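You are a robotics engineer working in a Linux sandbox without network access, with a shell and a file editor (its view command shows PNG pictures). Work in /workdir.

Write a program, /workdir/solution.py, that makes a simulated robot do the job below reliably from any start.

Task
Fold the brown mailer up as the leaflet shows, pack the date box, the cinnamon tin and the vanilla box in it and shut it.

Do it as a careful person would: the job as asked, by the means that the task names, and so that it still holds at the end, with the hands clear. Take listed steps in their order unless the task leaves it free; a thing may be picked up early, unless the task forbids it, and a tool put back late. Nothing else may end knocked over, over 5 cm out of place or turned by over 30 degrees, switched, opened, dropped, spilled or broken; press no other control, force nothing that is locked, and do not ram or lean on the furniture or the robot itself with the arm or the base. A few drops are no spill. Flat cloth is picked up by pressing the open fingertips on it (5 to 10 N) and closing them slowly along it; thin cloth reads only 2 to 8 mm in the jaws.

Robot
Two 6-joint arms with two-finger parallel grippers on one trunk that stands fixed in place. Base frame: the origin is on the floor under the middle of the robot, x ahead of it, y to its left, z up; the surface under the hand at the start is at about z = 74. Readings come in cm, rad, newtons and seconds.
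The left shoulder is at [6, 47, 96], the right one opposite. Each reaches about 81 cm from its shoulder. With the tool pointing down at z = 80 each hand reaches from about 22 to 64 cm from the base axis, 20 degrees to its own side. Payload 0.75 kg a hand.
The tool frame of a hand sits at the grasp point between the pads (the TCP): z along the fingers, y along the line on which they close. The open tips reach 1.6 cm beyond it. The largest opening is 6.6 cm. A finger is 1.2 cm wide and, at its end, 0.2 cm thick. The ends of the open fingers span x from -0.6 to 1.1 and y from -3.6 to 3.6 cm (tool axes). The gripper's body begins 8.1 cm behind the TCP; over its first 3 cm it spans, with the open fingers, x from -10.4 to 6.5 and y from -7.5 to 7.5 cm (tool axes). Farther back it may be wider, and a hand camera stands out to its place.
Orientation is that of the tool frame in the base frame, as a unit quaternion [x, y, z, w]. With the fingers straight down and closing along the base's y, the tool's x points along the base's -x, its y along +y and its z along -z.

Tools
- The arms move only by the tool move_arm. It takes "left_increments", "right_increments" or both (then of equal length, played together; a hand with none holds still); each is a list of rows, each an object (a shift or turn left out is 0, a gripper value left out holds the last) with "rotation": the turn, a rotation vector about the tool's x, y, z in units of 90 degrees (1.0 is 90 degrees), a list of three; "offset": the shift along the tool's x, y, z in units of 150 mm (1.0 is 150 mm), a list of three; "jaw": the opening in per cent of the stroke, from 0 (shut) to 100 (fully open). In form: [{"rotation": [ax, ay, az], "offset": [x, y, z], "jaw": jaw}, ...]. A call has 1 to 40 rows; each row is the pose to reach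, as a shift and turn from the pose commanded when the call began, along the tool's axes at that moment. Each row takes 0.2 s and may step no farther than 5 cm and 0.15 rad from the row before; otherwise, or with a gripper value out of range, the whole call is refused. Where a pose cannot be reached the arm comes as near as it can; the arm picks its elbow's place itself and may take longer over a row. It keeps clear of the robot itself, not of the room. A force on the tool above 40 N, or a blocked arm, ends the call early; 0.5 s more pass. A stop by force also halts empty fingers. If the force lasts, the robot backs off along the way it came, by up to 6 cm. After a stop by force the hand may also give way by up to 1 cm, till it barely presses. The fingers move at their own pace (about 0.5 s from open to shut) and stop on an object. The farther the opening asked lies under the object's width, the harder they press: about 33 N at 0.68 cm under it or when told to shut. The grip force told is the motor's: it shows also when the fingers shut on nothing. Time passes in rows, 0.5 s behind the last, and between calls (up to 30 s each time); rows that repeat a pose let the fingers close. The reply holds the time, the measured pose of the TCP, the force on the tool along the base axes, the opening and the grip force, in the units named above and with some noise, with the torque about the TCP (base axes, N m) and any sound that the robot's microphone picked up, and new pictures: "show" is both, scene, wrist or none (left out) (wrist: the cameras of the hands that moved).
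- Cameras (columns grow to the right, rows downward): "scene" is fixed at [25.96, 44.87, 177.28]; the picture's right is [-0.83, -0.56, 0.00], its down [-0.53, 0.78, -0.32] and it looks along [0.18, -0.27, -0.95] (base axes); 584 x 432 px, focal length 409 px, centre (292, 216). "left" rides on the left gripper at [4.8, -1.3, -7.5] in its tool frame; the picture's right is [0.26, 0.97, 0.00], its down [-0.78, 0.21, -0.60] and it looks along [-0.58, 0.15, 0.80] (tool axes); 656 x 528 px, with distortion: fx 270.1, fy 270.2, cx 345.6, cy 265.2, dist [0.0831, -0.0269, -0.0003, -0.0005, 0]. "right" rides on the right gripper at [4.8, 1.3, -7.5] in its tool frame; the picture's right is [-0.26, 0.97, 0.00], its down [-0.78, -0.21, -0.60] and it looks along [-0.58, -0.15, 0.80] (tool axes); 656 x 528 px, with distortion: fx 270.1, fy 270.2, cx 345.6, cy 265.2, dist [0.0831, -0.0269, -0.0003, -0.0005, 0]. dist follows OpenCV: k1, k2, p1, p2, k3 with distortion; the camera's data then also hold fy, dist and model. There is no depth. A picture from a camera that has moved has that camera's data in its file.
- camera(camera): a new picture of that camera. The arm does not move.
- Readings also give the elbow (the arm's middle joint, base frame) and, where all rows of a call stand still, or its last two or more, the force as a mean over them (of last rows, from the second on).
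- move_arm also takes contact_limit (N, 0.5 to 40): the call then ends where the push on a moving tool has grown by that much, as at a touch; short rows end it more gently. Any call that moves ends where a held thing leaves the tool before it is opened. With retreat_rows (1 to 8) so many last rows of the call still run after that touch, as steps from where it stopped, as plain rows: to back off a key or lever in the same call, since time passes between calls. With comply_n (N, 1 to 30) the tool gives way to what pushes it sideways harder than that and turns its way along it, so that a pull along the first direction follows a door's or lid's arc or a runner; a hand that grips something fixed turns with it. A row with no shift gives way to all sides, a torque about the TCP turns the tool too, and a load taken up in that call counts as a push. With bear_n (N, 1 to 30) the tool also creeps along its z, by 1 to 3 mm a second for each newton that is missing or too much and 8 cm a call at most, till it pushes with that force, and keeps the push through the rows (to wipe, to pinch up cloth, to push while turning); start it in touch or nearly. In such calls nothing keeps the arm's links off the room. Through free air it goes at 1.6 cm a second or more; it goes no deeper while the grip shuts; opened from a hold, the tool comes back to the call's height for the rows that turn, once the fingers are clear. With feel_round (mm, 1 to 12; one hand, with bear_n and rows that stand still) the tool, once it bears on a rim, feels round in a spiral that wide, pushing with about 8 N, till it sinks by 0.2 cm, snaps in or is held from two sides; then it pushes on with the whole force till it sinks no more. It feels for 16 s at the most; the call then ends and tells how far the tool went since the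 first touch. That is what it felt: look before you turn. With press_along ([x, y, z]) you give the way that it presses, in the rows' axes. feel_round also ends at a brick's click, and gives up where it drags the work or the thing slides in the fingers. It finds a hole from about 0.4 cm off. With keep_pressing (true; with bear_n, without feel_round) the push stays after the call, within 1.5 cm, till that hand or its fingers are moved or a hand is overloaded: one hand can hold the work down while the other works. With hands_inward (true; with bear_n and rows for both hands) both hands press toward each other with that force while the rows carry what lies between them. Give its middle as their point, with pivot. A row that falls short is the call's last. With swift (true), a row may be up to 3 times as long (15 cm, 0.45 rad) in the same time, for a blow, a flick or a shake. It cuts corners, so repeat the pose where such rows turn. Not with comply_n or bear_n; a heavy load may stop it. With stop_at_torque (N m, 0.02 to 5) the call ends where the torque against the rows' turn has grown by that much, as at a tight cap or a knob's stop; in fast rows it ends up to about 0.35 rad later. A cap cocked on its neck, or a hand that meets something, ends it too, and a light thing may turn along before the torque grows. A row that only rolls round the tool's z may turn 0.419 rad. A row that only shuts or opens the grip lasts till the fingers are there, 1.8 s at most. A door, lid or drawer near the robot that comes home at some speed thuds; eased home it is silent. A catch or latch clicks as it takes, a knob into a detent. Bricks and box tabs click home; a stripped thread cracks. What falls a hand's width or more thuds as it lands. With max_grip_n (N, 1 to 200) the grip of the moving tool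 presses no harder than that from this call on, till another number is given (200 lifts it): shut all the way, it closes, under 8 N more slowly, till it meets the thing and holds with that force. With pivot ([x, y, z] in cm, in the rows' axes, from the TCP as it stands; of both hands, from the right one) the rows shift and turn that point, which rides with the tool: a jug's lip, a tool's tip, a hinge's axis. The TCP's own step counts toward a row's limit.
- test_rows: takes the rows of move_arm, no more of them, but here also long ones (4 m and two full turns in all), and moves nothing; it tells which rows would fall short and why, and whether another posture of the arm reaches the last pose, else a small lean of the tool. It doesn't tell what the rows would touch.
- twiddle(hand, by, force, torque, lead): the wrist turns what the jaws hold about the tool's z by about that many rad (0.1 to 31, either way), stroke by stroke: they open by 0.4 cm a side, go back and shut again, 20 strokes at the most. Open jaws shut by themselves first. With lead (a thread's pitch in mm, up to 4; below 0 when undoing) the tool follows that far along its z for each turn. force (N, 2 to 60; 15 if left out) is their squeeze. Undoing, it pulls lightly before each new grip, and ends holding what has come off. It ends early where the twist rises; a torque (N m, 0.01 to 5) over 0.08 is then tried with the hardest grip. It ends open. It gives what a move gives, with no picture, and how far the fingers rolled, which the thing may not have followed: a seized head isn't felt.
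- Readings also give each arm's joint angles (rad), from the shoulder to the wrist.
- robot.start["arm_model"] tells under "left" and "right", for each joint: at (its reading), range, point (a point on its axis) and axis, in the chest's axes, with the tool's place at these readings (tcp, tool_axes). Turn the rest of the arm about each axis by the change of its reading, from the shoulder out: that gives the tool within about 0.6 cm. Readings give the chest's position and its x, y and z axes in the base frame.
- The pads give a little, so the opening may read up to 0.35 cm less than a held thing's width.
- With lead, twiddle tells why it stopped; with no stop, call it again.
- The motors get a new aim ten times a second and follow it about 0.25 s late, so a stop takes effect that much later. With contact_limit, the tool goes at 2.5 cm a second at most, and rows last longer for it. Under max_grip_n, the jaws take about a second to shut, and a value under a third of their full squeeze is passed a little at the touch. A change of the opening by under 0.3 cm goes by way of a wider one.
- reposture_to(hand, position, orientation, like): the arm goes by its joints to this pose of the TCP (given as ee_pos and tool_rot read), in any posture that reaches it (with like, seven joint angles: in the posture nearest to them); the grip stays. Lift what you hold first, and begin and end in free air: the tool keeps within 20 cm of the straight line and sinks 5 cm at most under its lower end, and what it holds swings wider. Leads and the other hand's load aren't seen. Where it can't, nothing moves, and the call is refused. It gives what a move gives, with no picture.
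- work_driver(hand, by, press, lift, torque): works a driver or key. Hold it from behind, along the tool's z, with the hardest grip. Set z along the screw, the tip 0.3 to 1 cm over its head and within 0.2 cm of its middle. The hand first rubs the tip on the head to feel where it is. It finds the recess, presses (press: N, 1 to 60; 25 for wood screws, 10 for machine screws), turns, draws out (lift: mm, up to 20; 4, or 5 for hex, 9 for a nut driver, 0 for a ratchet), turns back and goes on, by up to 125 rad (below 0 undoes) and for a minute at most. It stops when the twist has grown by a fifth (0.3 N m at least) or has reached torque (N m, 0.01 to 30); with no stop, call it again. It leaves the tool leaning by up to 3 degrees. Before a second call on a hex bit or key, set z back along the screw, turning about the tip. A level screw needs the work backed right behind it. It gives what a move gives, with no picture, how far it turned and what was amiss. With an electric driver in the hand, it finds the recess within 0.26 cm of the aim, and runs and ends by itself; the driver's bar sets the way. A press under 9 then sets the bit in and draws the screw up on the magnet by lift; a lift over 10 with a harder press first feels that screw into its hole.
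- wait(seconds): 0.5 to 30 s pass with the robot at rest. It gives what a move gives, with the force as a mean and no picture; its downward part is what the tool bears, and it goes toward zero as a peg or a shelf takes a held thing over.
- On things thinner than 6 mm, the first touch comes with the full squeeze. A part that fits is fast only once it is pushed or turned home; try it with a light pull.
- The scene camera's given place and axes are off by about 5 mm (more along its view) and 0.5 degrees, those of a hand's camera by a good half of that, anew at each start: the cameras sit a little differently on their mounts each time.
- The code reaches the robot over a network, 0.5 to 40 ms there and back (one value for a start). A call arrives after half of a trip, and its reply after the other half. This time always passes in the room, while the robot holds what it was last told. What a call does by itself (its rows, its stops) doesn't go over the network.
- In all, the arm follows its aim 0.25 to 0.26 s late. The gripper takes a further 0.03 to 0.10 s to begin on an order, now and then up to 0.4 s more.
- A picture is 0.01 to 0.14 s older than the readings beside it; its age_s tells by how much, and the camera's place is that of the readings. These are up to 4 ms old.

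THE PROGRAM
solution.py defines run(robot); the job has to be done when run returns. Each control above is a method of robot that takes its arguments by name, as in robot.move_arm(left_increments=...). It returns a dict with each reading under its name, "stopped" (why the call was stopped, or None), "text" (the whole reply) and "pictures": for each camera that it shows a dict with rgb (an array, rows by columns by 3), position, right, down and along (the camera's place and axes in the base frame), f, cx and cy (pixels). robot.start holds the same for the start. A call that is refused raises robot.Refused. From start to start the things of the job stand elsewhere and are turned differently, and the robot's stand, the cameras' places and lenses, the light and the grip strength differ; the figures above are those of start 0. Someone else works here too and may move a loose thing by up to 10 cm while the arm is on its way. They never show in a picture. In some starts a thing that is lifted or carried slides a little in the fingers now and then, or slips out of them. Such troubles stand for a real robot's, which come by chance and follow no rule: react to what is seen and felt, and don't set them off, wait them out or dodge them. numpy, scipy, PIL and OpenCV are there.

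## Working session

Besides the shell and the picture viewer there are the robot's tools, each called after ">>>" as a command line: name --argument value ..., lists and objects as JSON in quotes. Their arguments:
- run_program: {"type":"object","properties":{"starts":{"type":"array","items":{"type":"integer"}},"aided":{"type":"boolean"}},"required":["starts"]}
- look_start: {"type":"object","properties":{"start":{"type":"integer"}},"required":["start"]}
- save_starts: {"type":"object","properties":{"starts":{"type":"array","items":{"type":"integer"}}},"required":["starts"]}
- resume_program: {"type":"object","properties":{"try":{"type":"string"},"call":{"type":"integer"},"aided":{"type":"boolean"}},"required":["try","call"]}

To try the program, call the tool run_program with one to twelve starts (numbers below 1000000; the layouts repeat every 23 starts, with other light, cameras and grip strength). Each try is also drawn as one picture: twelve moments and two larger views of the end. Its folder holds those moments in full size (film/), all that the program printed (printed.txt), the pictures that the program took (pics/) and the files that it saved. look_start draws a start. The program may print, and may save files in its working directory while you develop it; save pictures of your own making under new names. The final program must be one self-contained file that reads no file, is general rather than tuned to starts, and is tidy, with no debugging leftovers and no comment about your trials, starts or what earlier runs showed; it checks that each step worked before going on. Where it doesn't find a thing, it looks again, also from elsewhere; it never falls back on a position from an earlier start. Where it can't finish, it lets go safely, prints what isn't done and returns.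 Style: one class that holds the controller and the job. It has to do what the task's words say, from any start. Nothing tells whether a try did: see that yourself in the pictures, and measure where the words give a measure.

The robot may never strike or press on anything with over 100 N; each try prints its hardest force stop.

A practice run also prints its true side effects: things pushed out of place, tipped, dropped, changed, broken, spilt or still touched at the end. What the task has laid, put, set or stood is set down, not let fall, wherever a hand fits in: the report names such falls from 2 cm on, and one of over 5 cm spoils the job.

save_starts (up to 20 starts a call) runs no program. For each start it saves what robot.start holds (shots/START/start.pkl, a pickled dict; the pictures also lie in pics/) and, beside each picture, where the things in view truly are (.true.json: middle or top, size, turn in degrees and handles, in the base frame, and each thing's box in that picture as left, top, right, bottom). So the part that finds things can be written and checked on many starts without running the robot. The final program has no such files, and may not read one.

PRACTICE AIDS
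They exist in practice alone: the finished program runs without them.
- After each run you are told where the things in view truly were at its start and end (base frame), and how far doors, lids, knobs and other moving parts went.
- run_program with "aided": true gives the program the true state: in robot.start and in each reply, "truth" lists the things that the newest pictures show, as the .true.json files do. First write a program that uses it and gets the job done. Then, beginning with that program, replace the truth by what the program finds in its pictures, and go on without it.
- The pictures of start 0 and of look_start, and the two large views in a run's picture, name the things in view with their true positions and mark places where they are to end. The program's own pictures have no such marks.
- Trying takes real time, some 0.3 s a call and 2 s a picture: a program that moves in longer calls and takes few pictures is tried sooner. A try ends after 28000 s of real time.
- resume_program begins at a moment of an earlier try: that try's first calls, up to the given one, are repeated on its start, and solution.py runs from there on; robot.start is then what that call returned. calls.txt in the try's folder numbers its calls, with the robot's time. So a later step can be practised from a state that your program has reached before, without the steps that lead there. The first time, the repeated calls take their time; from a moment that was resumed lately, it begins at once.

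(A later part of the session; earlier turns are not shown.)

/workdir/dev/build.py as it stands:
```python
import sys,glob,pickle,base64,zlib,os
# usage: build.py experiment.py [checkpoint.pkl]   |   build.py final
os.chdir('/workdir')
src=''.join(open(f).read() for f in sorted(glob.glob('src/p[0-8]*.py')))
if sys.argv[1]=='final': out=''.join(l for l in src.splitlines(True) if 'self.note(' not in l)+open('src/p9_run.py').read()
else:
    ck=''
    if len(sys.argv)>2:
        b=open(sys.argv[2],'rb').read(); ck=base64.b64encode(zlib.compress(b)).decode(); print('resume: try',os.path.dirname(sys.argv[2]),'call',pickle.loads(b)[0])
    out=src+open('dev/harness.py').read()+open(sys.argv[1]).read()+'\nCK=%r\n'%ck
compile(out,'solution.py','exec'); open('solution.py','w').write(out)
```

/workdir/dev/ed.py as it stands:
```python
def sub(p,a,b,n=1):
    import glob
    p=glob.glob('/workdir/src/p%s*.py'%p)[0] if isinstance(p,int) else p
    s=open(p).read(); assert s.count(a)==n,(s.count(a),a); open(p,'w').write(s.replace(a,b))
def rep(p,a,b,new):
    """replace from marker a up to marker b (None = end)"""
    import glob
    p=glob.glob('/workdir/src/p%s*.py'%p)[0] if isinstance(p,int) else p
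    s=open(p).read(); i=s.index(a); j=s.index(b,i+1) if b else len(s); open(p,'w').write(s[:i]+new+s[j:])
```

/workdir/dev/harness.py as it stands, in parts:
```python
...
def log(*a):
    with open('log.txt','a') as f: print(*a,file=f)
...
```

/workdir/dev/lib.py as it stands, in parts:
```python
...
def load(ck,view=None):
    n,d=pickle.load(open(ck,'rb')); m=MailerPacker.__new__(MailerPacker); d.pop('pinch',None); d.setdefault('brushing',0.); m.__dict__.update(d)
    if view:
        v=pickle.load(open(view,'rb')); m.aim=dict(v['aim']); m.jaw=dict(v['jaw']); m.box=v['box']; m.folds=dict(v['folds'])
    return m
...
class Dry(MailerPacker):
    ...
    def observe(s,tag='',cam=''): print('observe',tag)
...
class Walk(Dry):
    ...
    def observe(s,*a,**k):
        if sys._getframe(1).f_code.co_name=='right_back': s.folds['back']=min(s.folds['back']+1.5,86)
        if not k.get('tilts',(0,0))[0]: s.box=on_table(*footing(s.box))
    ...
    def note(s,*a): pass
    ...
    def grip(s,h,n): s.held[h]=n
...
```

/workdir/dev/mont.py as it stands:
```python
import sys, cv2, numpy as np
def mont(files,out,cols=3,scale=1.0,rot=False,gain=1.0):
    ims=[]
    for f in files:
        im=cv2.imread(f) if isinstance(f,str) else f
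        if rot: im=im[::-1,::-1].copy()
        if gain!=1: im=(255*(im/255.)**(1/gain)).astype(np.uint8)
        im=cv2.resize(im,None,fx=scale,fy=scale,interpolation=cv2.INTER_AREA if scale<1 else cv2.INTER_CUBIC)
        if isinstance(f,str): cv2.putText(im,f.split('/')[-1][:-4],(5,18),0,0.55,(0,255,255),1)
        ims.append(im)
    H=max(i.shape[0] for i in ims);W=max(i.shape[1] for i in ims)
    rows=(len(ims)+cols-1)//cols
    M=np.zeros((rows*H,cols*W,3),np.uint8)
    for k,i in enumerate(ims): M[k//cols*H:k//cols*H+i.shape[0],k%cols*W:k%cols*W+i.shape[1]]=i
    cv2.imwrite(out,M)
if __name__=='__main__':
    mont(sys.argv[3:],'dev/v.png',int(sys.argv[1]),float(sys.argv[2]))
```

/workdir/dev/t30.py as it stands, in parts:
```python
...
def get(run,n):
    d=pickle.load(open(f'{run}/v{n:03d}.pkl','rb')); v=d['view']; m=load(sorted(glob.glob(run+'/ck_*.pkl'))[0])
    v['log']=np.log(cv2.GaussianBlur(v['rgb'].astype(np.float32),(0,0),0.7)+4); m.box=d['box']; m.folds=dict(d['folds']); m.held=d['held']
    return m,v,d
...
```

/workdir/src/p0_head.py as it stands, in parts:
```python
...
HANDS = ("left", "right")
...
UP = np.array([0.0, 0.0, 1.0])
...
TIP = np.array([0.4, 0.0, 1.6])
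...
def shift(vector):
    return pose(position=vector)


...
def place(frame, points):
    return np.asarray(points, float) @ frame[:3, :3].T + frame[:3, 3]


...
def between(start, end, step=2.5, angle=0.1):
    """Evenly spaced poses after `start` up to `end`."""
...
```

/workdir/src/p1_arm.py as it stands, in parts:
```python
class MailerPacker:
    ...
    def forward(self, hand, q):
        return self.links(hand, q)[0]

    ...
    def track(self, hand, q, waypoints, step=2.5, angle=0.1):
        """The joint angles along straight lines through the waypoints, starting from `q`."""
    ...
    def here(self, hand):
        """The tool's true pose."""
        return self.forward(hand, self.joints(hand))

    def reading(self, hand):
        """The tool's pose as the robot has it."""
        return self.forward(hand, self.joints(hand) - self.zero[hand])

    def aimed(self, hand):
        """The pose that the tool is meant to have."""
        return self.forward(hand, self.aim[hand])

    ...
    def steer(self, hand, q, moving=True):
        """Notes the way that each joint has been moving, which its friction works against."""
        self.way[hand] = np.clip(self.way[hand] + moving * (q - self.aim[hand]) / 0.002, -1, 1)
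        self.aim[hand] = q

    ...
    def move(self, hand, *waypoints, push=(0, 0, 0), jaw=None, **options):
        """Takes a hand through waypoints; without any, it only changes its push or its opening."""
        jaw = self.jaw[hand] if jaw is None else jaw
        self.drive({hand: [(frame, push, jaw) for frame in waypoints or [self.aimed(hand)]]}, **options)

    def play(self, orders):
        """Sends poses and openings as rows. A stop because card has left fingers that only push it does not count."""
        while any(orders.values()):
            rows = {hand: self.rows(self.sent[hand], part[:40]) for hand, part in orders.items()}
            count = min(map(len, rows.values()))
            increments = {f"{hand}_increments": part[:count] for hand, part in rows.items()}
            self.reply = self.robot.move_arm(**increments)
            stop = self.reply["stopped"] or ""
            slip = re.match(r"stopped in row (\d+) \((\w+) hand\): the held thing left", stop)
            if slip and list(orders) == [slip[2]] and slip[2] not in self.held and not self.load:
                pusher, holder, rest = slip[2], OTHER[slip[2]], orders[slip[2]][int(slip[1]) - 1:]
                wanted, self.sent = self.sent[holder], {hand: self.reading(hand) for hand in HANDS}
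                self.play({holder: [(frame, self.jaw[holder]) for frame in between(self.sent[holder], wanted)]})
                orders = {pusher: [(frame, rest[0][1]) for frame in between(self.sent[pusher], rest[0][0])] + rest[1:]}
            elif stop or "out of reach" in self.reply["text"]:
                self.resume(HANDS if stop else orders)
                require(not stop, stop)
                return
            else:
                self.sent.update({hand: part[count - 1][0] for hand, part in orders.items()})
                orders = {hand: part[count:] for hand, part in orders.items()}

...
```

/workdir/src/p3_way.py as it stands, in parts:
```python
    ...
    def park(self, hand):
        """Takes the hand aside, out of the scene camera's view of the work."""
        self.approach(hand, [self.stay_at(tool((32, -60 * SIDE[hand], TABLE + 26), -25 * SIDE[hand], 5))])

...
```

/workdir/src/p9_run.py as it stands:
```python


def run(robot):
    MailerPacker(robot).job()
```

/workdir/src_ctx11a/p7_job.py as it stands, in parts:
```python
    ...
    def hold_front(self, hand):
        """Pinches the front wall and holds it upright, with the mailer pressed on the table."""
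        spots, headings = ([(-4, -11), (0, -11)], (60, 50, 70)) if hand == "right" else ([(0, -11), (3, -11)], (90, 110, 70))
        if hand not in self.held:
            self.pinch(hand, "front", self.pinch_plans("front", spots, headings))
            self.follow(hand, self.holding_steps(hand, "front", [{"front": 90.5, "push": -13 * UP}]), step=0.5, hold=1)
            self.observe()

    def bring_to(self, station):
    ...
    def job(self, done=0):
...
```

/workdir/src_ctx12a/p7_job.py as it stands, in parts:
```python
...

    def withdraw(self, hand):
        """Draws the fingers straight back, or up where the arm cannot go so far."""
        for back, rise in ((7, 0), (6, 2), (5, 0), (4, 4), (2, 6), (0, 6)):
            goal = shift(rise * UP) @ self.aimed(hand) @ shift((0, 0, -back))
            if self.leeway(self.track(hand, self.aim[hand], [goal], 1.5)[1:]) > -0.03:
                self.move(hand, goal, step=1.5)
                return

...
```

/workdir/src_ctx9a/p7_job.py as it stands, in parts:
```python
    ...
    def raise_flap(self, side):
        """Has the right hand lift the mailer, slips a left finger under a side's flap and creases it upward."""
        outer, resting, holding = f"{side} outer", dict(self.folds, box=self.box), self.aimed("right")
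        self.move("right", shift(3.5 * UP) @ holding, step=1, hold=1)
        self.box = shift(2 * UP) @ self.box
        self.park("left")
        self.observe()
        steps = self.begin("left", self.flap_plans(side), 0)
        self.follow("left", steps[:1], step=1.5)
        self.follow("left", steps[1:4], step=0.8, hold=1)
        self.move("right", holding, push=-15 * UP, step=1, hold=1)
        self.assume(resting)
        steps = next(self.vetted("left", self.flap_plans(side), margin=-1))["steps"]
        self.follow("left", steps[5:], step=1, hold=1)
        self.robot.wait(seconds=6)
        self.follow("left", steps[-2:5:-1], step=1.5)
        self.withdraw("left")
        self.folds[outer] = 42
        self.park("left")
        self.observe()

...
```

```bash
cd /workdir; cat src/p6_work.py | sed -n 1,120p; cat src/p5_fold.py | sed -n 1,80p
```

```text
    # ------------------------------------------------------------------------------ pinching and pushing

    def pinch_plans(self, name, spots, headings, then=(), opening=5.0, rolls=(90, -90)):
        """Ways to take a panel that stands free between the fingers, and then to take it through states."""
        for heading, spot, roll in itertools.product(headings, spots, rolls):
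            pinch = self.pinch_pose(spot, heading, roll)
            there = self.panel(name) @ pinch
            steps = [(there @ shift((0, 0, -back)), opening, {}) for back in (7, 3.5, 0)]
            yield {"steps": steps + self.held_steps(name, pinch, [{}, *then]), "touch": self.neighbours(name)}

    def neighbours(self, name):
        """A panel and those that go on from it in its plane."""
        return [name] + [other for other, (parent, *_) in PANELS.items()
                         if parent == name and abs(self.folds[other]) < 30
                         or other == PANELS[name][0] and abs(self.folds[name]) < 30]

    def holding_steps(self, hand, name, states):
        """The steps that take the panel which a hand holds through states."""
        return self.held_steps(name, np.linalg.inv(self.panel(name)) @ self.aimed(hand), states)

    def against(self, name, state, frame, jaw, face=-1):
        """The tool's pose, shifted till the fingers just touch a panel's outer face (or, with 1, its inner one)."""
        panel, half = self.panel(name, state), FINE_FINGER[0] + (0, jaw / 2, 0)
        points = place(np.linalg.inv(panel) @ frame, np.vstack([half, half * (1, -1, 1)]))
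        gap = (face * (points[over_panel(name, points), 2] - CARD / 2)).min(initial=9) - CARD / 2
        return shift(-face * gap * panel[:3, 2]) @ frame

    def push_plans(self, name, spots, states, facings, force, off=1.5, also=(), jaw=0):
        """Ways to take a panel through states with the fingertips on its outer face, on one spot or on one for each
        state. Facings are the tool's heading, tilt and roll in the mailer's frame, evenly spread over the states."""
        states = [dict(state, push=force * (k > 0) * self.panel(name, state)[:3, 2]) for k, state in enumerate(states)]
        spots = np.broadcast_to(spots, (len(states), 2))
        for course in facings:
            along = np.linspace(0, len(course) - 1, len(states))
            course = [np.interp(along, range(len(part)), part) for part in zip(*course)]
            frames = [pose((self.box @ tool((0, 0, 0), *facing))[:3, :3], place(self.panel(name, state), (*spot, 0)))
                      for state, spot, *facing in zip(states, spots, *course)]
            steps = [(self.against(name, state, frame @ shift(-TIP), jaw), jaw, state)
                     for frame, state in zip(frames, states)]
            near = shift(-off * self.panel(name, states[0])[:3, 2]) @ steps[0][0]
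            yield {"steps": [(near @ shift((0, 0, -5)), jaw, {}), (near, jaw, {})] + steps, "touch": [name, *also]}

    def ear_push_plans(self, side, wall):
        """Ways to push an ear in, well past a right angle, with the hand's camera turned away from the wing. On the
        back ear the fingers begin low down, or they would push the wall over and the ear would dig into the side."""
        ear, sign = f"{side} {wall} ear", 1 if wall == "back" else -1
        inward, toward = 90 + 90 * SIDE[side], -SIDE[side] * sign
        tilts, last, roll, lowest = ((45, 54), 30, 180, 8.3) if sign > 0 else ((35, 35), 15, -90 * SIDE[side], 10.2)
        facings = [((inward + toward * first, tilts[0], roll), (inward + toward * last, tilts[1], roll))
                   for first in (-10, 3, 14, 25)]
        angles = np.linspace(self.folds[ear], 149, 9)
        spots = [(14.6 * SIDE[side], sign * np.interp(angle, (40, 130), (lowest, 10.2))) for angle in angles]
        return self.push_plans(ear, spots, [{ear: angle} for angle in angles], facings, 2.0)

    def righting_plans(self):
        """Ways to push the back wall up by the lid, in small steps."""
        states = [{"back": angle} for angle in np.arange(min(self.folds["back"], UPRIGHT) - 3, UPRIGHT + 3, 1.5)]
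        facings = [[facing] for facing in itertools.product((-40, -25, -15), (50, 35), (90, 180))]
        return self.push_plans("lid", (-8.2, 16), states, facings, 1.0, also=["left wing", "back"])

    def roll_plans(self, side):
        """Ways to stand a side's outer wall up, to roll its inner wall over and to squeeze the two together.
        The leading finger does both; if the side is curled already, the trailing finger raises it."""
        sign, (outer, top, inner) = SIDE[side], side_creases(side)
        rolled = min((self.folds[top] + self.folds[inner]) / 2, 60)
        curled = rolled > 25
        states = [{outer: angle, top: rolled, inner: rolled} for angle in np.linspace(self.folds[outer], 90, 5)]
        states += [{outer: 90, top: angle, inner: angle} for angle in (*np.linspace(rolled, 70, 8)[1:], 80, 90)]
        touch = [outer, top, inner, f"{side} front ear", f"{side} back ear"]
        for skew in (12, 16, 9):
            steps = []
            for k, state in enumerate(states):
                wall, flap = self.panel(outer, state), self.panel(inner, state)
                facing = wall @ self.pinch_pose((0, 0), 90 + sign * (90 - skew), -90)
                leading = np.sign(facing[:3, 1] @ wall[:3, 2]) / 2
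                spot = place(flap, (22.8 * sign, ROLL_AT, 0))
                height, _, across = place(np.linalg.inv(wall), spot)
                spare = 0.2 if curled else np.interp(state[top], (45, 55, 80), (9, 1.5, 0))
                jaw = min(STROKE * min(k / 4 + curled, 1), across + spare)
                frame = pose(facing[:3, :3], spot) @ shift(-TIP - (0, leading * jaw, 0))
                if curled and (k < 5 or abs(height) > 16.6):
                    jaw, leaning = 5.2, turn(wall[:3, 1], 15 * sign) @ facing
                    spot = place(wall, (16.2 * sign, ROLL_AT, 0))
                    frame = pose(leaning[:3, :3], spot) @ shift((0, leading * jaw, 0) - TIP)
                elif state[top] < 30:
                    frame = self.against(inner, state, frame, jaw)
                steps.append((frame, jaw, dict(state, push=2.5 * (state[top] < 70 and not curled) * flap[:3, 2])))
            near = shift(-(0.8 * self.panel(outer) if curled else 1.5 * self.panel(inner))[:3, 2]) @ steps[0][0]
            yield {"steps": [(frame, steps[0][1], {}) for frame in (near @ shift((0, 0, -5)), near)] + steps,
                   "touch": touch, "avoid": [name for name in PANELS if name not in touch + self.moved_by(["lid"])],
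                   "later": [self.straddling(side, steps[-1][0], 3.6, 0.9, lean) for lean in (4, -17)]}

    def straddling(self, side, upright, height, gap, lean=0):
        """The tool's pose, leaning from an upright one, with a side wall between fingers that are this far apart."""
        sign, foot = SIDE[side], place(self.box, (10.47 * SIDE[side], ROLL_AT, height))
        inward = -sign * np.sign(upright[:3, 1] @ self.box[:3, 0])
        frame = pose(upright[:3, :3], foot) @ shift((0, inward * gap / 2, 0) - TIP)
        return turn(self.box[:3, 1], sign * lean, foot) @ frame

    def flap_plans(self, side, resting):
        """Ways to scoop up a side's flap while the mailer is lifted, and to raise it once the mailer rests again."""
        sign, outer, inner = SIDE[side], f"{side} outer", f"{side} inner"
        for angle, entry, roll in itertools.product((45, 55), (0, 15, -15), (90, -90)):
            pinch = self.pinch_pose((22.5 * sign, -2.5), 90 + 90 * sign + entry, roll)
            under = shift((STROKE - CARD) / 2 * UP) @ pinch
            steps = self.scoop_steps(inner, pinch, 3.0, {outer: angle})[:3]
            tip = TIP - (0, np.sign(steps[0][0][2, 1]) * STROKE / 2, 0)
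            for raised in np.arange(5, 86, 10):
                state = {**(resting if raised > 20 else {}), outer: raised}
                frame = self.panel(inner, {**state, outer: max(raised, angle)}) @ under
                spot = place(self.panel(inner, state), (sign * np.interp(raised, (0, angle), (24.3, 22.5)), -2.5, 0))
                steps.append((pose(frame[:3, :3], spot) @ shift(-tip), STROKE, state))
            yield {"steps": steps, "touch": [outer, f"{side} top", inner]}

    @staticmethod
    def creased(angle):
        """The back wall folded forward, with its ears bent out of the side walls' way."""
        ears = np.interp(angle, (100, 150), (0, -55))
        return {"back": angle, "left back ear": ears, "right back ear": ears}

    # ---------------------------------------------------------------------------------------- holding down

    def felt(self, hand):
        """The force on a tool."""
        return np.array(self.reply[f"{hand}_wrist_force"])

    def bear(self, hand, force):
        """Presses down until the tool feels this force."""
        for _ in range(12):
            missing = force - self.felt(hand)[2]
            if abs(missing) < 1 + force / 10:
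                return
            self.move(hand, push=self.push[hand] - np.clip(0.6 * missing, -10, 6) * UP, hold=1)

    def touch_down(self, hand, plan, force):
        """Lowers the fingertips along a plan's first steps on to what lies there, and presses on it."""
        self.move(hand, jaw=STROKE)
        self.travel(hand, plan["chain"][0])
        self.confirm()
        self.move(hand, plan["path"][1])
        self.move(hand, shift(0.05 * UP) @ plan["path"][2], step=0.5, hold=1)
        self.bear(hand, force)

    def give_way(self, hand, tip=TIP):
        """Takes the place where a fingertip has got to as the aim."""
        gap = place(self.here(hand), tip) - place(self.aimed(hand), tip)
        self.steer(hand, self.track(hand, self.aim[hand], [shift(gap) @ self.aimed(hand)])[-1], False)

    def lift_off(self, hand):
        """Takes the pressing fingertips off."""
        self.move(hand)
        self.move(hand, shift(6 * UP) @ self.aimed(hand))

    def lies_flat(self, name):
        """Whether a panel lies on the table."""
        return name is None or abs(self.folds[name]) < 12 and self.lies_flat(PANELS[name][0])

    def press_plans(self, hand, spots, tilts=(0, 9, 18, 27, 36, 45)):
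        """Ways to set the open fingertips on spots (u, v) of panels that lie flat, the most upright first."""
        for tilt, spot, swerve, roll in itertools.product(tilts, spots, (0, 20, -20, 40, -40), (0, 180)):
            point = place(self.box, (*spot, CARD))
            heading, corner = self.bearing(hand, point) + swerve, TIP + (0.5 - roll / 180, 0, 0)
            frames = [tool(point + height * UP, heading, tilt, roll, corner) for height in (6, 1, 0)]
            yield {"steps": [(frame, STROKE, {}) for frame in frames],
                   "touch": [name for name in PANELS if self.lies_flat(name)]}

    def drag_plans(self, states):
        """Ways to slide the mailer through states with the left fingertips pressed on it. It turns the better the
        longer their way is."""
        spots = [spot for name, spot in PRESS_SPOTS.items() if self.lies_flat(name)]
        spots.sort(key=lambda spot: -np.linalg.norm((states[-1]["box"] - self.box) @ (*spot, 0, 1)))
        for spot in spots:
            for plan in self.press_plans("left", [spot], (36, 27, 45, 18, 9)):
                grip = np.linalg.inv(self.box) @ plan["steps"][-1][0]
                yield dict(plan, steps=plan["steps"] + [(state["box"] @ grip, STROKE, state) for state in states])

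    def swept(self, hand, plan):
        """All the room that a hand and the mailer take up during a plan."""
        parts = [part for q, (_, jaw, _) in zip(plan["chain"], plan["steps"]) for part in self.arm_points(hand, q, jaw)]
        return np.vstack(parts + [self.card_points(state, self.moved_by(state)) for _, _, state in plan["steps"]])

    @staticmethod
    def moved_by(state):
        """The panels that move with these creases."""
        names = []
        for name, (parent, *_) in PANELS.items():
            if name in state or parent in names:
                names.append(name)
        return names

    # ---------------------------------------------------------------------------------------- ploughing

    def plough_plans(self, name, contacts):
        """Ways to lift a flat panel by pushing the rear fingertip against its edge: friction carries it.
        A contact is a point of the edge and the heading of the push, both on the blank."""
        for (u, v, heading), tilt, roll in itertools.product(contacts, (15, 5), (90, -90)):
            tip, along = TIP - (0, np.sign(roll) * STROKE / 2, 0), about_z(np.radians(heading))[:, 0]
            facing = self.box @ tool((0, 0, 0), heading, tilt, roll)
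            states = [{name: angle} for angle in (0, 0, 0, *range(0, 43, 7))]
```

```bash
cd /workdir/dev; cat ed.py; cat job.py; cat e2.py; cat > x1.py <<'EOF'
from ed import *
sub(5,'''    def give_way(self, hand, tip=TIP):
        """Takes the place where a fingertip has got to as the aim."""
        gap = place(self.here(hand), tip) - place(self.aimed(hand), tip)
        self.steer(hand, self.track(hand, self.aim[hand], [shift(gap) @ self.aimed(hand)])[-1], False)
''','''    def astray(self, hand, tip=TIP):
        """The way from where a fingertip is meant to be to where it is."""
        return place(self.here(hand), tip) - place(self.aimed(hand), tip)

    def give_way(self, hand, tip=TIP):
        """Takes the place where a fingertip has got to as the aim."""
        there = shift(self.astray(hand, tip)) @ self.aimed(hand)
        self.steer(hand, self.track(hand, self.aim[hand], [there])[-1], False)
''')
sub(7,'''    def withdraw(self, hand):''','''    def regrip(self, hand):
        """Takes a pinch that has slid down its wall under the push back up to its place, and pushes again."""
        push = self.push[hand]
        self.note(hand, "holding")
        if np.linalg.norm(self.astray(hand)) > 1.8:
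            self.move(hand, push=push, jaw=2.5, hold=1)
            self.move(hand, step=0.5, hold=1)
            self.move(hand, jaw=0, hold=4)
            self.grip(hand, self.held[hand])
            self.move(hand, push=push, step=0.5, hold=1)
            self.note(hand, "regripped")

    def withdraw(self, hand):''')
sub(7,'''"push": -13 * UP}]), step=0.5, hold=1)
        self.observe()''','''"push": -13 * UP}]), step=0.5, hold=1)
        self.regrip(hand)
        self.observe()''')
sub(7,'''        self.park("left")
        self.folds[outer] = 42''','''        self.park("left")
        self.regrip("right")
        self.folds[outer] = 42''')
EOF
python3 x1.py; cat > x2.py <<'EOF'
import glob,pickle,numpy as np
from lib import *
S=load() if 0 else None
EOF
cat sl.py; grep "^== ck" ../runs/083_start119/log.txt
```

```text
def sub(p,a,b,n=1):
    import glob
    p=glob.glob('/workdir/src/p%s*.py'%p)[0] if isinstance(p,int) else p
    s=open(p).read(); assert s.count(a)==n,(s.count(a),a); open(p,'w').write(s.replace(a,b))
def rep(p,a,b,new):
    """replace from marker a up to marker b (None = end)"""
    import glob
    p=glob.glob('/workdir/src/p%s*.py'%p)[0] if isinstance(p,int) else p
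    s=open(p).read(); i=s.index(a); j=s.index(b,i+1) if b else len(s); open(p,'w').write(s[:i]+new+s[j:])
def experiment(m):
    m.job(); m.peek('end')
def experiment(m):
    m.job()
UPTO=9
# sl.py RUN from to [hand] [ck]
from lib import *
run=sys.argv[1]; a,b=int(sys.argv[2]),int(sys.argv[3]); hand=sys.argv[4] if len(sys.argv)>4 and sys.argv[4]!='-' else None
vs=sorted(glob.glob(run+'/v*.pkl')); v=pickle.load(open([x for x in vs if int(x[-7:-4])>=a][0] if len(sys.argv)<6 else run+'/v%03d.pkl'%int(sys.argv[5]),'rb'))
m=load(sorted(glob.glob(run+'/ck_*.pkl') or glob.glob('../runs/*_'+run.split('_')[-1]+'/ck_*.pkl'))[-1]); B=np.linalg.inv(on_table(*footing(v['box'])))
np.set_printoptions(precision=1)
for n,h,sent,q,w,way,push,aim,wd in pickle.load(open(run+'/log.pkl','rb')):
    if a<=n<=b and hand in (None,h):
        T=B@m.forward(h,q+m.zero[h]); A=B@m.forward(h,aim+m.zero[h])
        print(n,h[0],'tip',place(T,TIP),'err',place(T,TIP)-place(A,TIP),'F',(B[:3,:3]@w[:3]).round(),'push',(B[:3,:3]@push).round(),'w',wd,'rot',np.degrees(Rotation.from_matrix(T[:3,:3]@A[:3,:3].T).as_rotvec()).round())
== ck s1 call 62 t=68
== ck s2 call 129 t=185
== ck s3 call 215 t=368
== ck s4 call 295 t=554
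== ck f310 call 310 t=596
== ck f329 call 329 t=633
== ck f348 call 348 t=670
== ck f367 call 367 t=708
== ck f386 call 386 t=745
```

```bash
cd /workdir/dev; cat > x2.py <<'EOF'
from lib import *
for run in sorted(glob.glob('../runs/079_*')+glob.glob('../runs/083_*')):
    m=load(sorted(glob.glob(run+'/ck_s*.pkl'))[-1]); o=[]
    for n,h,sent,q,w,way,push,aim,wd in pickle.load(open(run+'/log.pkl','rb')):
        if np.allclose(push,(0,0,-13)) or np.allclose(push,(0,0,-15)):
            o.append('%s%.1f'%(h[0],np.linalg.norm(place(m.forward(h,q+m.zero[h]),TIP)-place(m.forward(h,aim+m.zero[h]),TIP))))
    print(run[-12:],' '.join(o))
EOF
OMP_NUM_THREADS=1 python3 x2.py; cd ..; cat > dev/e2.py <<'EOF'
def experiment(m):
    m.job(); m.peek('end')
UPTO=6
EOF
python3 dev/build.py dev/e2.py runs/083_start119/ck_s3.pkl
```

```text
079_start101 r0.6 r0.4 r0.5 r0.5 r0.3 r0.1 l0.3 l0.3
/079_start81 r0.6 r0.7 r0.4 r0.4 r0.4 r0.2 l0.1 l0.1
/079_start83 r0.3 r0.3 r0.3 r0.4 r0.4 r0.4
/079_start84 r0.3 r0.3 r0.3 r0.4 r0.4 r0.1 l0.3 l0.2
/079_start85 r0.3 r0.4 r0.2 r0.5 r0.4 r0.2 l0.1 l0.1
/079_start86 r0.5 r0.5 r0.3 r0.3 r0.3 r0.1 l0.1 l0.2
/079_start87 r0.7 r0.6 r0.4 r0.4 r0.3 r0.1 l0.2 l0.2
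/079_start88 r0.4 r0.3 r0.4 r0.2 r0.4 r0.1 l0.2 l0.1
/079_start89 r0.8 r0.9 r0.8 r0.4 r0.4 r0.2 l0.2 l0.2
/079_start90 r0.6 r0.5 r0.5 r0.3 r0.3 r0.1 l0.1 l0.2
/079_start91 r0.3 r0.2 r0.2 r0.1 r0.6 r0.4 r0.4 r0.4 r0.4 r0.3 l0.2 l0.1
/079_start94 r0.5 r0.8 r0.7 r0.6 r0.3 r0.3 r0.1 l0.2 l0.1
083_start115 r0.6 r0.7 r0.4 r0.6 r0.4 r0.2 l0.2 l0.2
083_start116 r0.3 r0.2 r0.3 r0.3 r0.3 r0.1 l0.1 l0.2
083_start118 r0.5 r0.6 r0.4 r0.3 r0.2 r0.1 r0.4 r0.1 l0.1 l0.2
083_start119 r0.5 r0.6 r0.6 r0.3 r0.4 r3.6 r4.5 r4.1 r4.1 r4.1 r4.1
083_start120 r0.4 r0.2 r0.3 r0.3 r0.3 r0.2 r0.1 l0.3 l0.3
083_start121 r0.4 r0.6 r0.4 r0.4 r0.3 r0.3 r0.1 l0.1 l0.1
083_start122 r0.4 r0.2 r0.4 r0.3 r0.2 r0.1 l0.2 l0.3
083_start123 r0.1 r0.0 r0.4 r0.4 r0.3 r0.3 r0.1 l0.3 l0.3
083_start125 r0.7 r1.0 r0.6 r0.4 r0.3 r0.1 l0.3 l0.3
083_start126 r0.6 r0.7 r0.5 r0.4 r0.3 r0.1 l0.2 l0.2 l0.2
083_start128 r0.6 r0.8 r0.5 r0.3 r0.3 r0.2 l0.1 l0.2
083_start134 r0.6 r0.6 r0.3 r0.4 r0.4 r0.2 l0.2 l0.3
resume: try runs/083_start119 call 215
```

>>> resume_program --try "083_start119" --call 215 --aided true

```text
start 119: the program ran to its end; ended at 642 s after 138 calls; force stops 0; side effects: kit box front is still touched; picture: runs/084_start119/film.png
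truly, at the start (base frame, cm): brown mailer middle [30.7, 14.4, 74.1], turned -74.0 degrees; date box middle [40.5, -32.4, 76.4], turned -62.0 degrees; brown mailer inside top [31.1, 14.5, 74.3], turned -74.0 degrees; cinnamon tin middle [47.8, -28.0, 76.4], turned -59.0 degrees; vanilla box middle [54.3, -24.0, 76.4], turned -56.0 degrees; goods board middle [47.3, -28.2, 74.8], turned -59.0 degrees; brown mailer right inner wall middle [36.6, -6.7, 74.1], turned to 0.0 degrees (shut 90.0, open 0.0); brown mailer back wall middle [40.2, 17.1, 74.1], turned to -0.0 degrees (shut 90.0, open 0.0); brown mailer right outer wall middle [34.5, 0.9, 74.1], turned to 0.0 degrees (shut 90.0, open 0.0); brown mailer right wall top middle [35.6, -2.9, 74.1], turned to 0.0 degrees (shut 90.0, open 0.0); brown mailer right back ear middle [43.5, 4.7, 74.1], turned to 0.0 degrees (shut 90.0, open 0.0); brown mailer front wall middle [21.3, 11.8, 74.1], turned to 0.0 degrees (shut 90.0, open 0.0); brown mailer right front ear middle [24.9, -0.5, 74.1], turned to -0.0 degrees (shut 90.0, open 0.0); brown mailer lid middle [49.5, 19.7, 74.1], turned to -0.0 degrees (shut 90.0, open 0.0); brown mailer left outer wall middle [26.9, 27.9, 74.1], turned to 0.0 degrees (shut 90.0, open 0.0); brown mailer left back ear middle [36.6, 29.3, 74.1], turned to 0.0 degrees (shut 90.0, open 0.0)
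truly, at the end (base frame, cm): brown mailer middle [35.1, 14.9, 74.1], turned 62.0 degrees; date box middle [40.5, -32.4, 76.4], turned -62.0 degrees; brown mailer inside top [34.7, 15.1, 74.3], turned 62.0 degrees; cinnamon tin middle [47.8, -28.0, 76.4], turned -59.0 degrees; vanilla box middle [54.3, -24.0, 76.4], turned -56.0 degrees; brown mailer front wall middle [40.6, 12.0, 77.8], turned to 88.9 degrees (shut 90.0, open 0.0); brown mailer right front ear middle [42.8, 22.1, 77.7], turned to 89.6 degrees (shut 90.0, open 0.0); brown mailer left front ear middle [33.4, 4.4, 77.7], turned to 89.6 degrees (shut 90.0, open 0.0); brown mailer right inner wall middle [39.6, 23.4, 77.9], turned to 96.7 degrees (shut 90.0, open 0.0); brown mailer right wall top middle [39.7, 23.7, 81.5], turned to 82.7 degrees (shut 90.0, open 0.0); brown mailer right outer wall middle [39.9, 24.0, 77.8], turned to 89.7 degrees (shut 90.0, open 0.0); brown mailer left inner wall middle [30.5, 6.4, 78.0], turned to 98.3 degrees (shut 90.0, open 0.0); brown mailer left wall top middle [30.4, 6.0, 81.5], turned to 81.1 degrees (shut 90.0, open 0.0); brown mailer back wall middle [29.7, 17.7, 77.8], turned to 90.9 degrees (shut 90.0, open 0.0); brown mailer left outer wall middle [30.2, 5.7, 77.8], turned to 89.7 degrees (shut 90.0, open 0.0); brown mailer right back ear middle [36.8, 25.3, 77.6], turned to 89.6 degrees (shut 90.0, open 0.0)
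truly, parts that move: brown mailer right inner wall turns from 90 (shut) to 0 (open) degrees: 0 at the start, -0.7 to 110 on the way, 96.7 at the end; brown mailer back wall turns from 90 (shut) to 0 (open) degrees: -0 at the start, -0.2 to 92.9 on the way, 90.9 at the end; brown mailer right outer wall turns from 90 (shut) to 0 (open) degrees: 0 at the start, -5.6 to 90.4 on the way, 89.7 at the end; brown mailer right wall top turns from 90 (shut) to 0 (open) degrees: 0 at the start, -1 to 98.4 on the way, 82.7 at the end; brown mailer right back ear turns from 90 (shut) to 0 (open) degrees: 0 at the start, -72.9 to 148 on the way, 89.6 at the end; brown mailer front wall turns from 90 (shut) to 0 (open) degrees: 0 at the start, 0 to 91.3 on the way, 88.9 at the end; brown mailer right front ear turns from 90 (shut) to 0 (open) degrees: -0 at the start, -0 to 151.3 on the way, 89.6 at the end; brown mailer lid turns from 90 (shut) to 0 (open) degrees: -0 at the start, -5 to 1.5 on the way, -5 at the end
!! [284] t=523 the right wall locked: stopped in row 2 (left hand): the held thing left the tool; the commanded pose is now the  (lock_side>roll_side)
up to here
```

```bash
cd /workdir; grep -v "^==\|touch_down\| begin " runs/084_start119/log.txt | cut -c1-210 | sed -n '/\[263\]/,$p'; cd dev; OMP_NUM_THREADS=1 python3 sl.py ../runs/084_start119 263 300 | cut -c1-200; sed -n '280,286p' ../runs/084_start119/calls.txt | cut -c1-300
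```

```text
   [263] fold_ear (34.5 15.2 63) moved [-0.1  0.   0. ] [0. 0. 0.] back=85 Rfrontear=94 Rwing=2
   [265] raise_flap (35.0 15.0 64) moved [ 0.1 -0.6 -0.1] [ 2. -1.  0.]   ERR [ 0.2  0.1 -0.6] [-2. -1.  0.] 
   [276] holding r tip [-4.1 -6.7  5.2] err [-0.1 -0.2  0.2] F [-8.2 -0.3 22.6] w 0.23
   [277] raise_flap (34.8 14.8 63) moved [-0.2 -0.5  0. ] [0. 0. 0.] back=85 Router=43
   [283] STOPPED stopped in row 5 (left hand): the held thing left the tool; the commanded pose is now the measured one
   [284] STOPPED stopped in row 2 (left hand): the held thing left the tool; the commanded pose is now the measured one
!! [284] t=523 the right wall locked: stopped in row 2 (left hand): the held thing left the tool; the commanded pose is now the  (lock_side>roll_side)
   [289] observe_side (35.2 15.3 63) moved [ 0.6 -0.1  0. ] [ 0.  0. -1.]   ERR [ 0.3  0.  -0.1] [0. 0. 0.] 
   [289] side scan [54, 38, 46] {}
   [290] recover (35.3 15.1 63) moved [-0.1 -0.1  0. ] [0. 0. 1.] front=91 back=85 Lwing=3 Rwing=3
   [291] holding r tip [-4.3 -6.2  5.2] err [-0.1 -0.2 -0.1] F [-0.8 -0.4  8.5] w 0.21
   [292] hold_front (35.2 15.0 63) moved [-0.1  0.   0. ] [ 0.  0. -1.] 
   [302] heard: click, click
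   [303] rolled: clicks 2 l tip [ 9.9 -1.7  3.9] err [-0.2 -0.2  0.3] F [-1.3 -2.9 -0.2] w 0.86
   [310] observe_side (35.2 14.7 62) moved [-0.3 -0.2  0. ] [0. 0. 0.] 
   [310] side scan [90, 81, 99] {'right inner wall': 97.0, 'right wall top': 82.4}
   [311] holding r tip [-3.8 -6.2  5.2] err [-0.1 -0.3 -0.1] F [ 0.3 -1.1  7.7] w 0.2
   [312] hold_front (35.2 14.8 64) moved [0.1 0.  0. ] [0. 0. 2.]   ERR [-0.1 -0.2  0. ] [0. 0. 2.] 
   [313] fold_wing (35.2 14.8 63) moved [0. 0. 0.] [ 0.  0. -1.] Rwing=-6
   [325] fold_wing (35.2 14.7 62) moved [-0.1 -0.1  0. ] [ 0.  0. -2.] Rwing=88  ERR [-0.2 -0.3  0. ] [ 0.  0. -1.] 
   [331] fold_wing (35.2 14.8 62) moved [0.1 0.1 0. ] [0. 0. 0.] 
   [339] holding l tip [ 0.1 -6.   4.8] err [ 0.1  0.1 -0.2] F [ 1.2 -0.1 15.7] w 0.19
   [340] hold_front (35.4 14.8 61) moved [ 0.1 -0.2  0. ] [ 0.  0. -1.]   ERR [ 0.  -0.4  0. ] [ 0.  0. -1.] 
   [341] fold_wing (35.4 14.8 61) moved [0. 0. 0.] [0. 0. 0.] Lwing=6  ERR [ 0.  -0.4  0. ] [ 0.  0. -1.] 
   [353] fold_wing (35.4 14.8 63) moved [0. 0. 0.] [0. 0. 2.] Lwing=88  ERR [ 0.  -0.4  0. ] [0. 0. 1.] 
264 r tip [-4.3 -6.6  7.7] err [-0.2 -0.  -0.8] F [-0. -0. -3.] push [0. 0. 0.] w 0.24 rot [-0.  1.  0.]
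266 l tip [38.7 22.4 25.9] err [-0.1  0.  -0.1] F [ 2. -2.  0.] push [0. 0. 0.] w 6.59 rot [ 0.  0. -0.]
269 l tip [24.5 -0.8  3. ] err [-0.   0.1  0. ] F [-1.  2.  0.] push [0. 0. 0.] w 6.59 rot [ 0. -0. -0.]
270 l tip [21.2 -1.7  7.3] err [ 0.4  0.3 -0.4] F [ 3. -1. -3.] push [0. 0. 0.] w 6.59 rot [1. 0. 0.]
271 r tip [-4.4 -6.7  5.2] err [-0.3 -0.2  0.2] F [-11.   0.  24.] push [  0.   0. -15.] w 0.23 rot [ 0.  1. -0.]
272 l tip [ 8.3 -2.6 12.4] err [ 0.2 -0.  -0.1] F [ 1.  2. -1.] push [0. 0. 0.] w 6.59 rot [ 0. -0.  0.]
274 l tip [18.3 -2.6  9.6] err [ 0. -0.  0.] F [-2.  2.  1.] push [0. 0. 0.] w 6.59 rot [-0. -0. -0.]
275 l tip [22.9 -0.6 14.1] err [-0.1  0.1 -0.2] F [-0. -0. -2.] push [0. 0. 0.] w 6.59 rot [ 0. -0. -0.]
278 l tip [38.7 22.4 25.9] err [-0.1  0.1 -0.1] F [ 1. -2.  0.] push [0. 0. 0.] w 0.0 rot [0. 0. 0.]
281 l tip [14.2 -2.  12.5] err [-0.6  0.  -0.2] F [ 1.  0. -1.] push [-2. -0.  0.] w 6.6 rot [ 0.  0. -0.]
282 l tip [ 8.5 -2.   4.6] err [-0.1 -0.   0.3] F [-0. -1.  4.] push [0. 0. 0.] w 4.38 rot [ 0.  0. -0.]
285 l tip [ 9.2 -2.4  4.3] err [-0.1 -0.2  0.4] F [-1. -3. -2.] push [0. 0. 0.] w 3.62 rot [-1.  0. -0.]
286 l tip [ 9.2 -4.  11.2] err [-0.  -0.4  0.5] F [-0. -1. -2.] push [0. 0. 0.] w 3.58 rot [-1. -0. -0.]
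291 r tip [-4.2 -7.   5.2] err [-0.1 -0.2 -0.1] F [-1. -0.  8.] push [  0.   0. -13.] w 0.21 rot [ 0.  0. -1.]
293 l tip [38.7 22.3 26. ] err [-0.1  0.  -0. ] F [ 1. -1.  0.] push [0. 0. 0.] w 5.24 rot [ 0.  0. -0.]
296 l tip [ 8.4 -2.3  6.4] err [ 0.4  0.  -0.3] F [-0. -0. -1.] push [0. 0. 0.] w 5.22 rot [0. 0. 0.]
297 l tip [ 8.7 -2.5  4.5] err [-0.  -0.2  0.2] F [-0.  0.  2.] push [0. 0. 0.] w 3.96 rot [-0.  0. -0.]
298 l tip [ 9.3 -2.4  3.7] err [-0.2  0.   0.2] F [-0.  1.  0.] push [0. 0. 0.] w 2.13 rot [-0. -0. -0.]
299 l tip [ 9.3 -2.4  3.8] err [-0.4 -0.1  0.2] F [-1.  0. -0.] push [0. 0. 0.] w 1.94 rot [-0.  0. -1.]
300 l tip [ 9.7 -2.4  3.9] err [-0.4 -0.   0.2] F [-2. -3.  4.] push [0. 0. 0.] w 1.35 rot [-0.  0. -0.]
280 510.5 s reposture_to
281 514.8 s move_arm
282 519.5 s move_arm
283 521.5 s move_arm
284 522.8 s move_arm
285 523.7 s move_arm
286 525.2 s move_arm
```

```bash
cd /workdir; grep -n "def between" -A14 src/p0_head.py; grep -h "STOPPED" runs/079_*/log.txt runs/083_*/log.txt | cut -c1-120; grep -c STOPPED runs/079_*/log.txt runs/083_*/log.txt | grep -v ":0"; grep -v "^==\|touch_down\| begin " runs/083_start134/log.txt | cut -c1-210 | tail -22; cat dev/t30.py; cat dev/ov.py
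```

```text
146:def between(start, end, step=2.5, angle=0.1):
147-    """Evenly spaced poses after `start` up to `end`."""
148-    spin = Rotation.from_matrix(start[:3, :3].T @ end[:3, :3]).as_rotvec()
149-    way = end[:3, 3] - start[:3, 3]
150-    count = int(max(np.linalg.norm(way) / step, np.linalg.norm(spin) / angle)) + 1
151-    return [pose(start[:3, :3] @ Rotation.from_rotvec(spin * part).as_matrix(), start[:3, 3] + way * part)
152-            for part in np.arange(1, count + 1) / count]
153-
154-
155-def about_z(angle):
156-    cos, sin = np.cos(angle), np.sin(angle)
157-    return np.array([[cos, -sin, 0], [sin, cos, 0], [0, 0, 1]])
158-
159-
160-def about_y(angle):
   [251] STOPPED stopped in row 4 (left hand): the held thing left the tool; the commanded pose is now the measured one
   [428] STOPPED stopped in row 7 (right hand): the held thing left the tool; the commanded pose is now the measured one
   [197] STOPPED stopped in row 5 (left hand): the held thing left the tool; the commanded pose is now the measured one
   [291] STOPPED stopped in row 3 (left hand): the held thing left the tool; the commanded pose is now the measured one
   [415] STOPPED stopped (right hand): the held thing left the tool; the commanded pose is now the measured one
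   [202] STOPPED stopped in row 5 (left hand): the held thing left the tool; the commanded pose is now the measured one
   [400] STOPPED stopped in row 7 (right hand): the held thing left the tool; the commanded pose is now the measured one
runs/079_start91/log.txt:2
runs/079_start94/log.txt:1
runs/083_start120/log.txt:2
runs/083_start121/log.txt:2
   [410] take vanilla box seen [0.5 0. ] r tip [ 13.1 -33.1  10.7] err [-0.1  0.1  0.1] F [-1.8 -2.6 -0.3] w 5.38
   [413] gripped r tip [ 12.6 -33.4   2.1] err [-0.  -0.2 -0. ] F [ 0.5 -0.1  2.9] w 2.75
   [419] slid -0.90 r tip [ 0.  -0.4 10.7] err [ 0.  -0.1  0.2] F [-2.1 -5.1 -0.7] w 2.75
   [421] down r tip [ 0.1 -0.4  4.6] err [ 0.1 -0.1 -0. ] F [0.4 0.5 0.8] w 2.75
   [424] packed at [-0.1 -0.4  0. ] r tip [-0.1 -0.3 10.1] err [-0.1 -0.  -0.4] F [ 0.9  0.3 -1.7] w 3.64
   [429] pack (33.0 10.9 -5) moved [0. 0. 0.] [0. 0. 0.] 
   [448] observe_lid (33.6 11.1 3) moved [0.6 0.2 0. ] [0. 0. 8.] lid=-6 flap=86
   [448] lid scan (33.5 11.3 3) lid=-4 flap=87 {'lid': 1.2, 'flap': None} 
!! [458] t=835 the lid shut: the mailer has been moved (shut_lid>tuck_flap>begin>confirm)
   [468] recover (32.6 11.3 -5) moved [-1.   0.1  0. ] [ 0.  0. -8.] lid=3 flap=86 Lwing=91 Rwing=85
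   [469] observe_lid (32.6 11.3 -6) moved [0.1 0.  0. ] [ 0.  0. -1.] lid=3 flap=80
   [469] lid scan (32.7 11.5 -6) lid=4 flap=58 {'lid': None, 'flap': None} 
!! [480] t=876 the lid shut: the mailer has been moved (shut_lid>tuck_flap>begin>confirm)
   [490] recover (33.1 10.3 -3) moved [ 0.6 -1.2  0. ] [0. 0. 3.] lid=2 flap=44 Lwing=88 Rwing=85
   [491] observe_lid (33.1 10.2 -3) moved [ 0.  -0.1  0. ] [0. 0. 0.] lid=2 flap=44
   [491] lid scan (33.1 10.2 -3) lid=2 flap=42 {'lid': None, 'flap': None} 
   [505] tucked l tip [ 0.2 -2.1 11.7] err [ 0.2 -0.1  0.3] F [-3.1  2.8  5.2] w 5.0
   [507] observe_lid (33.1 9.2 -3) moved [ 0. -1.  0.] [0. 0. 0.] lid=60 flap=102  ERR [ 0.  -0.5  0. ] [0. 0. 0.] front 84 not 90
   [507] lid scan (33.1 9.6 -3) lid=72 flap=90 {'lid': 62.9, 'flap': 100.4} [ 0.  -0.1]
   [523] observe_lid (33.3 10.0 -2) moved [ 0.2 -0.2  0. ] [0. 0. 1.] lid=90 flap=90
   [523] lid scan (33.3 10.0 -2) lid=90 flap=73 {'lid': None, 'flap': None} 
   [524] t=967.7 peek end  floor[-0.1 -0.1  0.1]
from lib import *
import cv2
def get(run,n):
    d=pickle.load(open(f'{run}/v{n:03d}.pkl','rb')); v=d['view']; m=load(sorted(glob.glob(run+'/ck_*.pkl'))[0])
    v['log']=np.log(cv2.GaussianBlur(v['rgb'].astype(np.float32),(0,0),0.7)+4); m.box=d['box']; m.folds=dict(d['folds']); m.held=d['held']
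    return m,v,d
if __name__=='__main__':
  R='../runs/067_start28'
  for n,dv0,lids,flaps in ((444,0.6,range(-4,9,1),range(36,56,2)),(476,2.4,range(15,42,2),range(56,90,3)),(511,-0.1,range(48,70,2),range(28,52,3))):
    m,v,d=get(R,n); cu=m.cues(v); res=[]; t0=time.time()
    for dv in np.arange(-0.6,3.1,0.2) if n==476 else np.arange(-1,1.3,0.15):
        b=m.box@shift((0,dv,0))
        res.append(max((m.likeness(v,cu,b,dict(m.folds,lid=l,flap=f)),round(dv,2),l,f) for l in lids for f in flaps))
    print(n,'true dv',dv0,' '.join('%.2f:%d(%d,%d)'%(r[1],r[0],r[2],r[3]) for r in res),time.time()-t0)
# ov.py RUN n,n,.. : picture crops with the true (green) and believed-after-fit (yellow) outlines
from lib import *
from t30 import get
NAMES={'front wall':'front','back wall':'back','lid':'lid','tuck flap':'flap',**{f'{d} {a}':f'{d} {b}' for d in HANDS for a,b in (('front ear','front ear'),('back ear','back ear'),('outer wall','outer'),('wall top','top'),('inner wall','inner'),('lid wing','wing'))}}
def truefolds(d): return {NAMES[k[13:]]:t['now'] for k,t in d['truth'].items() if k[13:] in NAMES and 'now' in t}
def draw(im,view,box,folds,c0,k,col):
    F=panel_frames(folds)
    for n,P in PANEL_CORNERS.items(): cv2.polylines(im,[np.int32(((project(view,place(box@F[n],P))-c0)+0.5)*k)],True,col,1)
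def crop(view,box,k=3,r=75):
    c=project(view,place(box,(0,0,4))).astype(int); c0=np.clip(c-r,0,np.array(view['rgb'].shape[1::-1])-2*r)
    return cv2.resize(view['rgb'][c0[1]:c0[1]+2*r,c0[0]:c0[0]+2*r],None,fx=k,fy=k,interpolation=cv2.INTER_CUBIC),c0
if __name__=='__main__':
    ims=[]
    for n in map(int,sys.argv[2].split(',')):
        m,v,d=get(sys.argv[1],n); m.locked=d['locked']; st=m.fit_mailer(v,*(d['ask'] or ()))
        a,c0=crop(v,st['box']); b=a.copy(); draw(b,v,st['box'],st,c0,3,(255,255,0)); c=a.copy(); draw(c,v,st['box'],{**st,**truefolds(d)},c0,3,(0,255,0)); ims.append(np.hstack([a,b,c]))
    cv2.imwrite('v.png',np.vstack(ims)[...,::-1])
```

```bash
cd /workdir/dev; cat > x1.py <<'EOF'
from ed import *
rep(1,'''            slip = re.match(''','''            elif stop or "out of reach"''','''            slip = re.match(r"stopped in row (\\d+) \\((\\w+) hand\\): the held thing left", stop)
            if slip and slip[2] not in self.held and not self.load:
                orders = self.rest_of(orders, int(slip[1]) - 1)
''')
sub(1,'''    @staticmethod
    def rows(start, orders):''','''    def rest_of(self, orders, done):
        """The orders that take both hands from where a stop has left them back to their commands, and then on."""
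        count, rest = max(map(len, orders.values())), {}
        for hand in HANDS:
            (frame, opening), *later = orders.get(hand, [(self.sent[hand], self.jaw[hand])] * count)[done:]
            self.sent[hand] = self.reading(hand)
            back = between(self.sent[hand], frame) + [frame] * 4
            rest[hand] = [(goal, opening) for goal in back[:4]] + later
        return rest

    @staticmethod
    def rows(start, orders):''')
EOF
python3 x1.py; OMP_NUM_THREADS=1 python3 ov.py ../runs/083_start134 448,468,490
```

```text
(no output)
```

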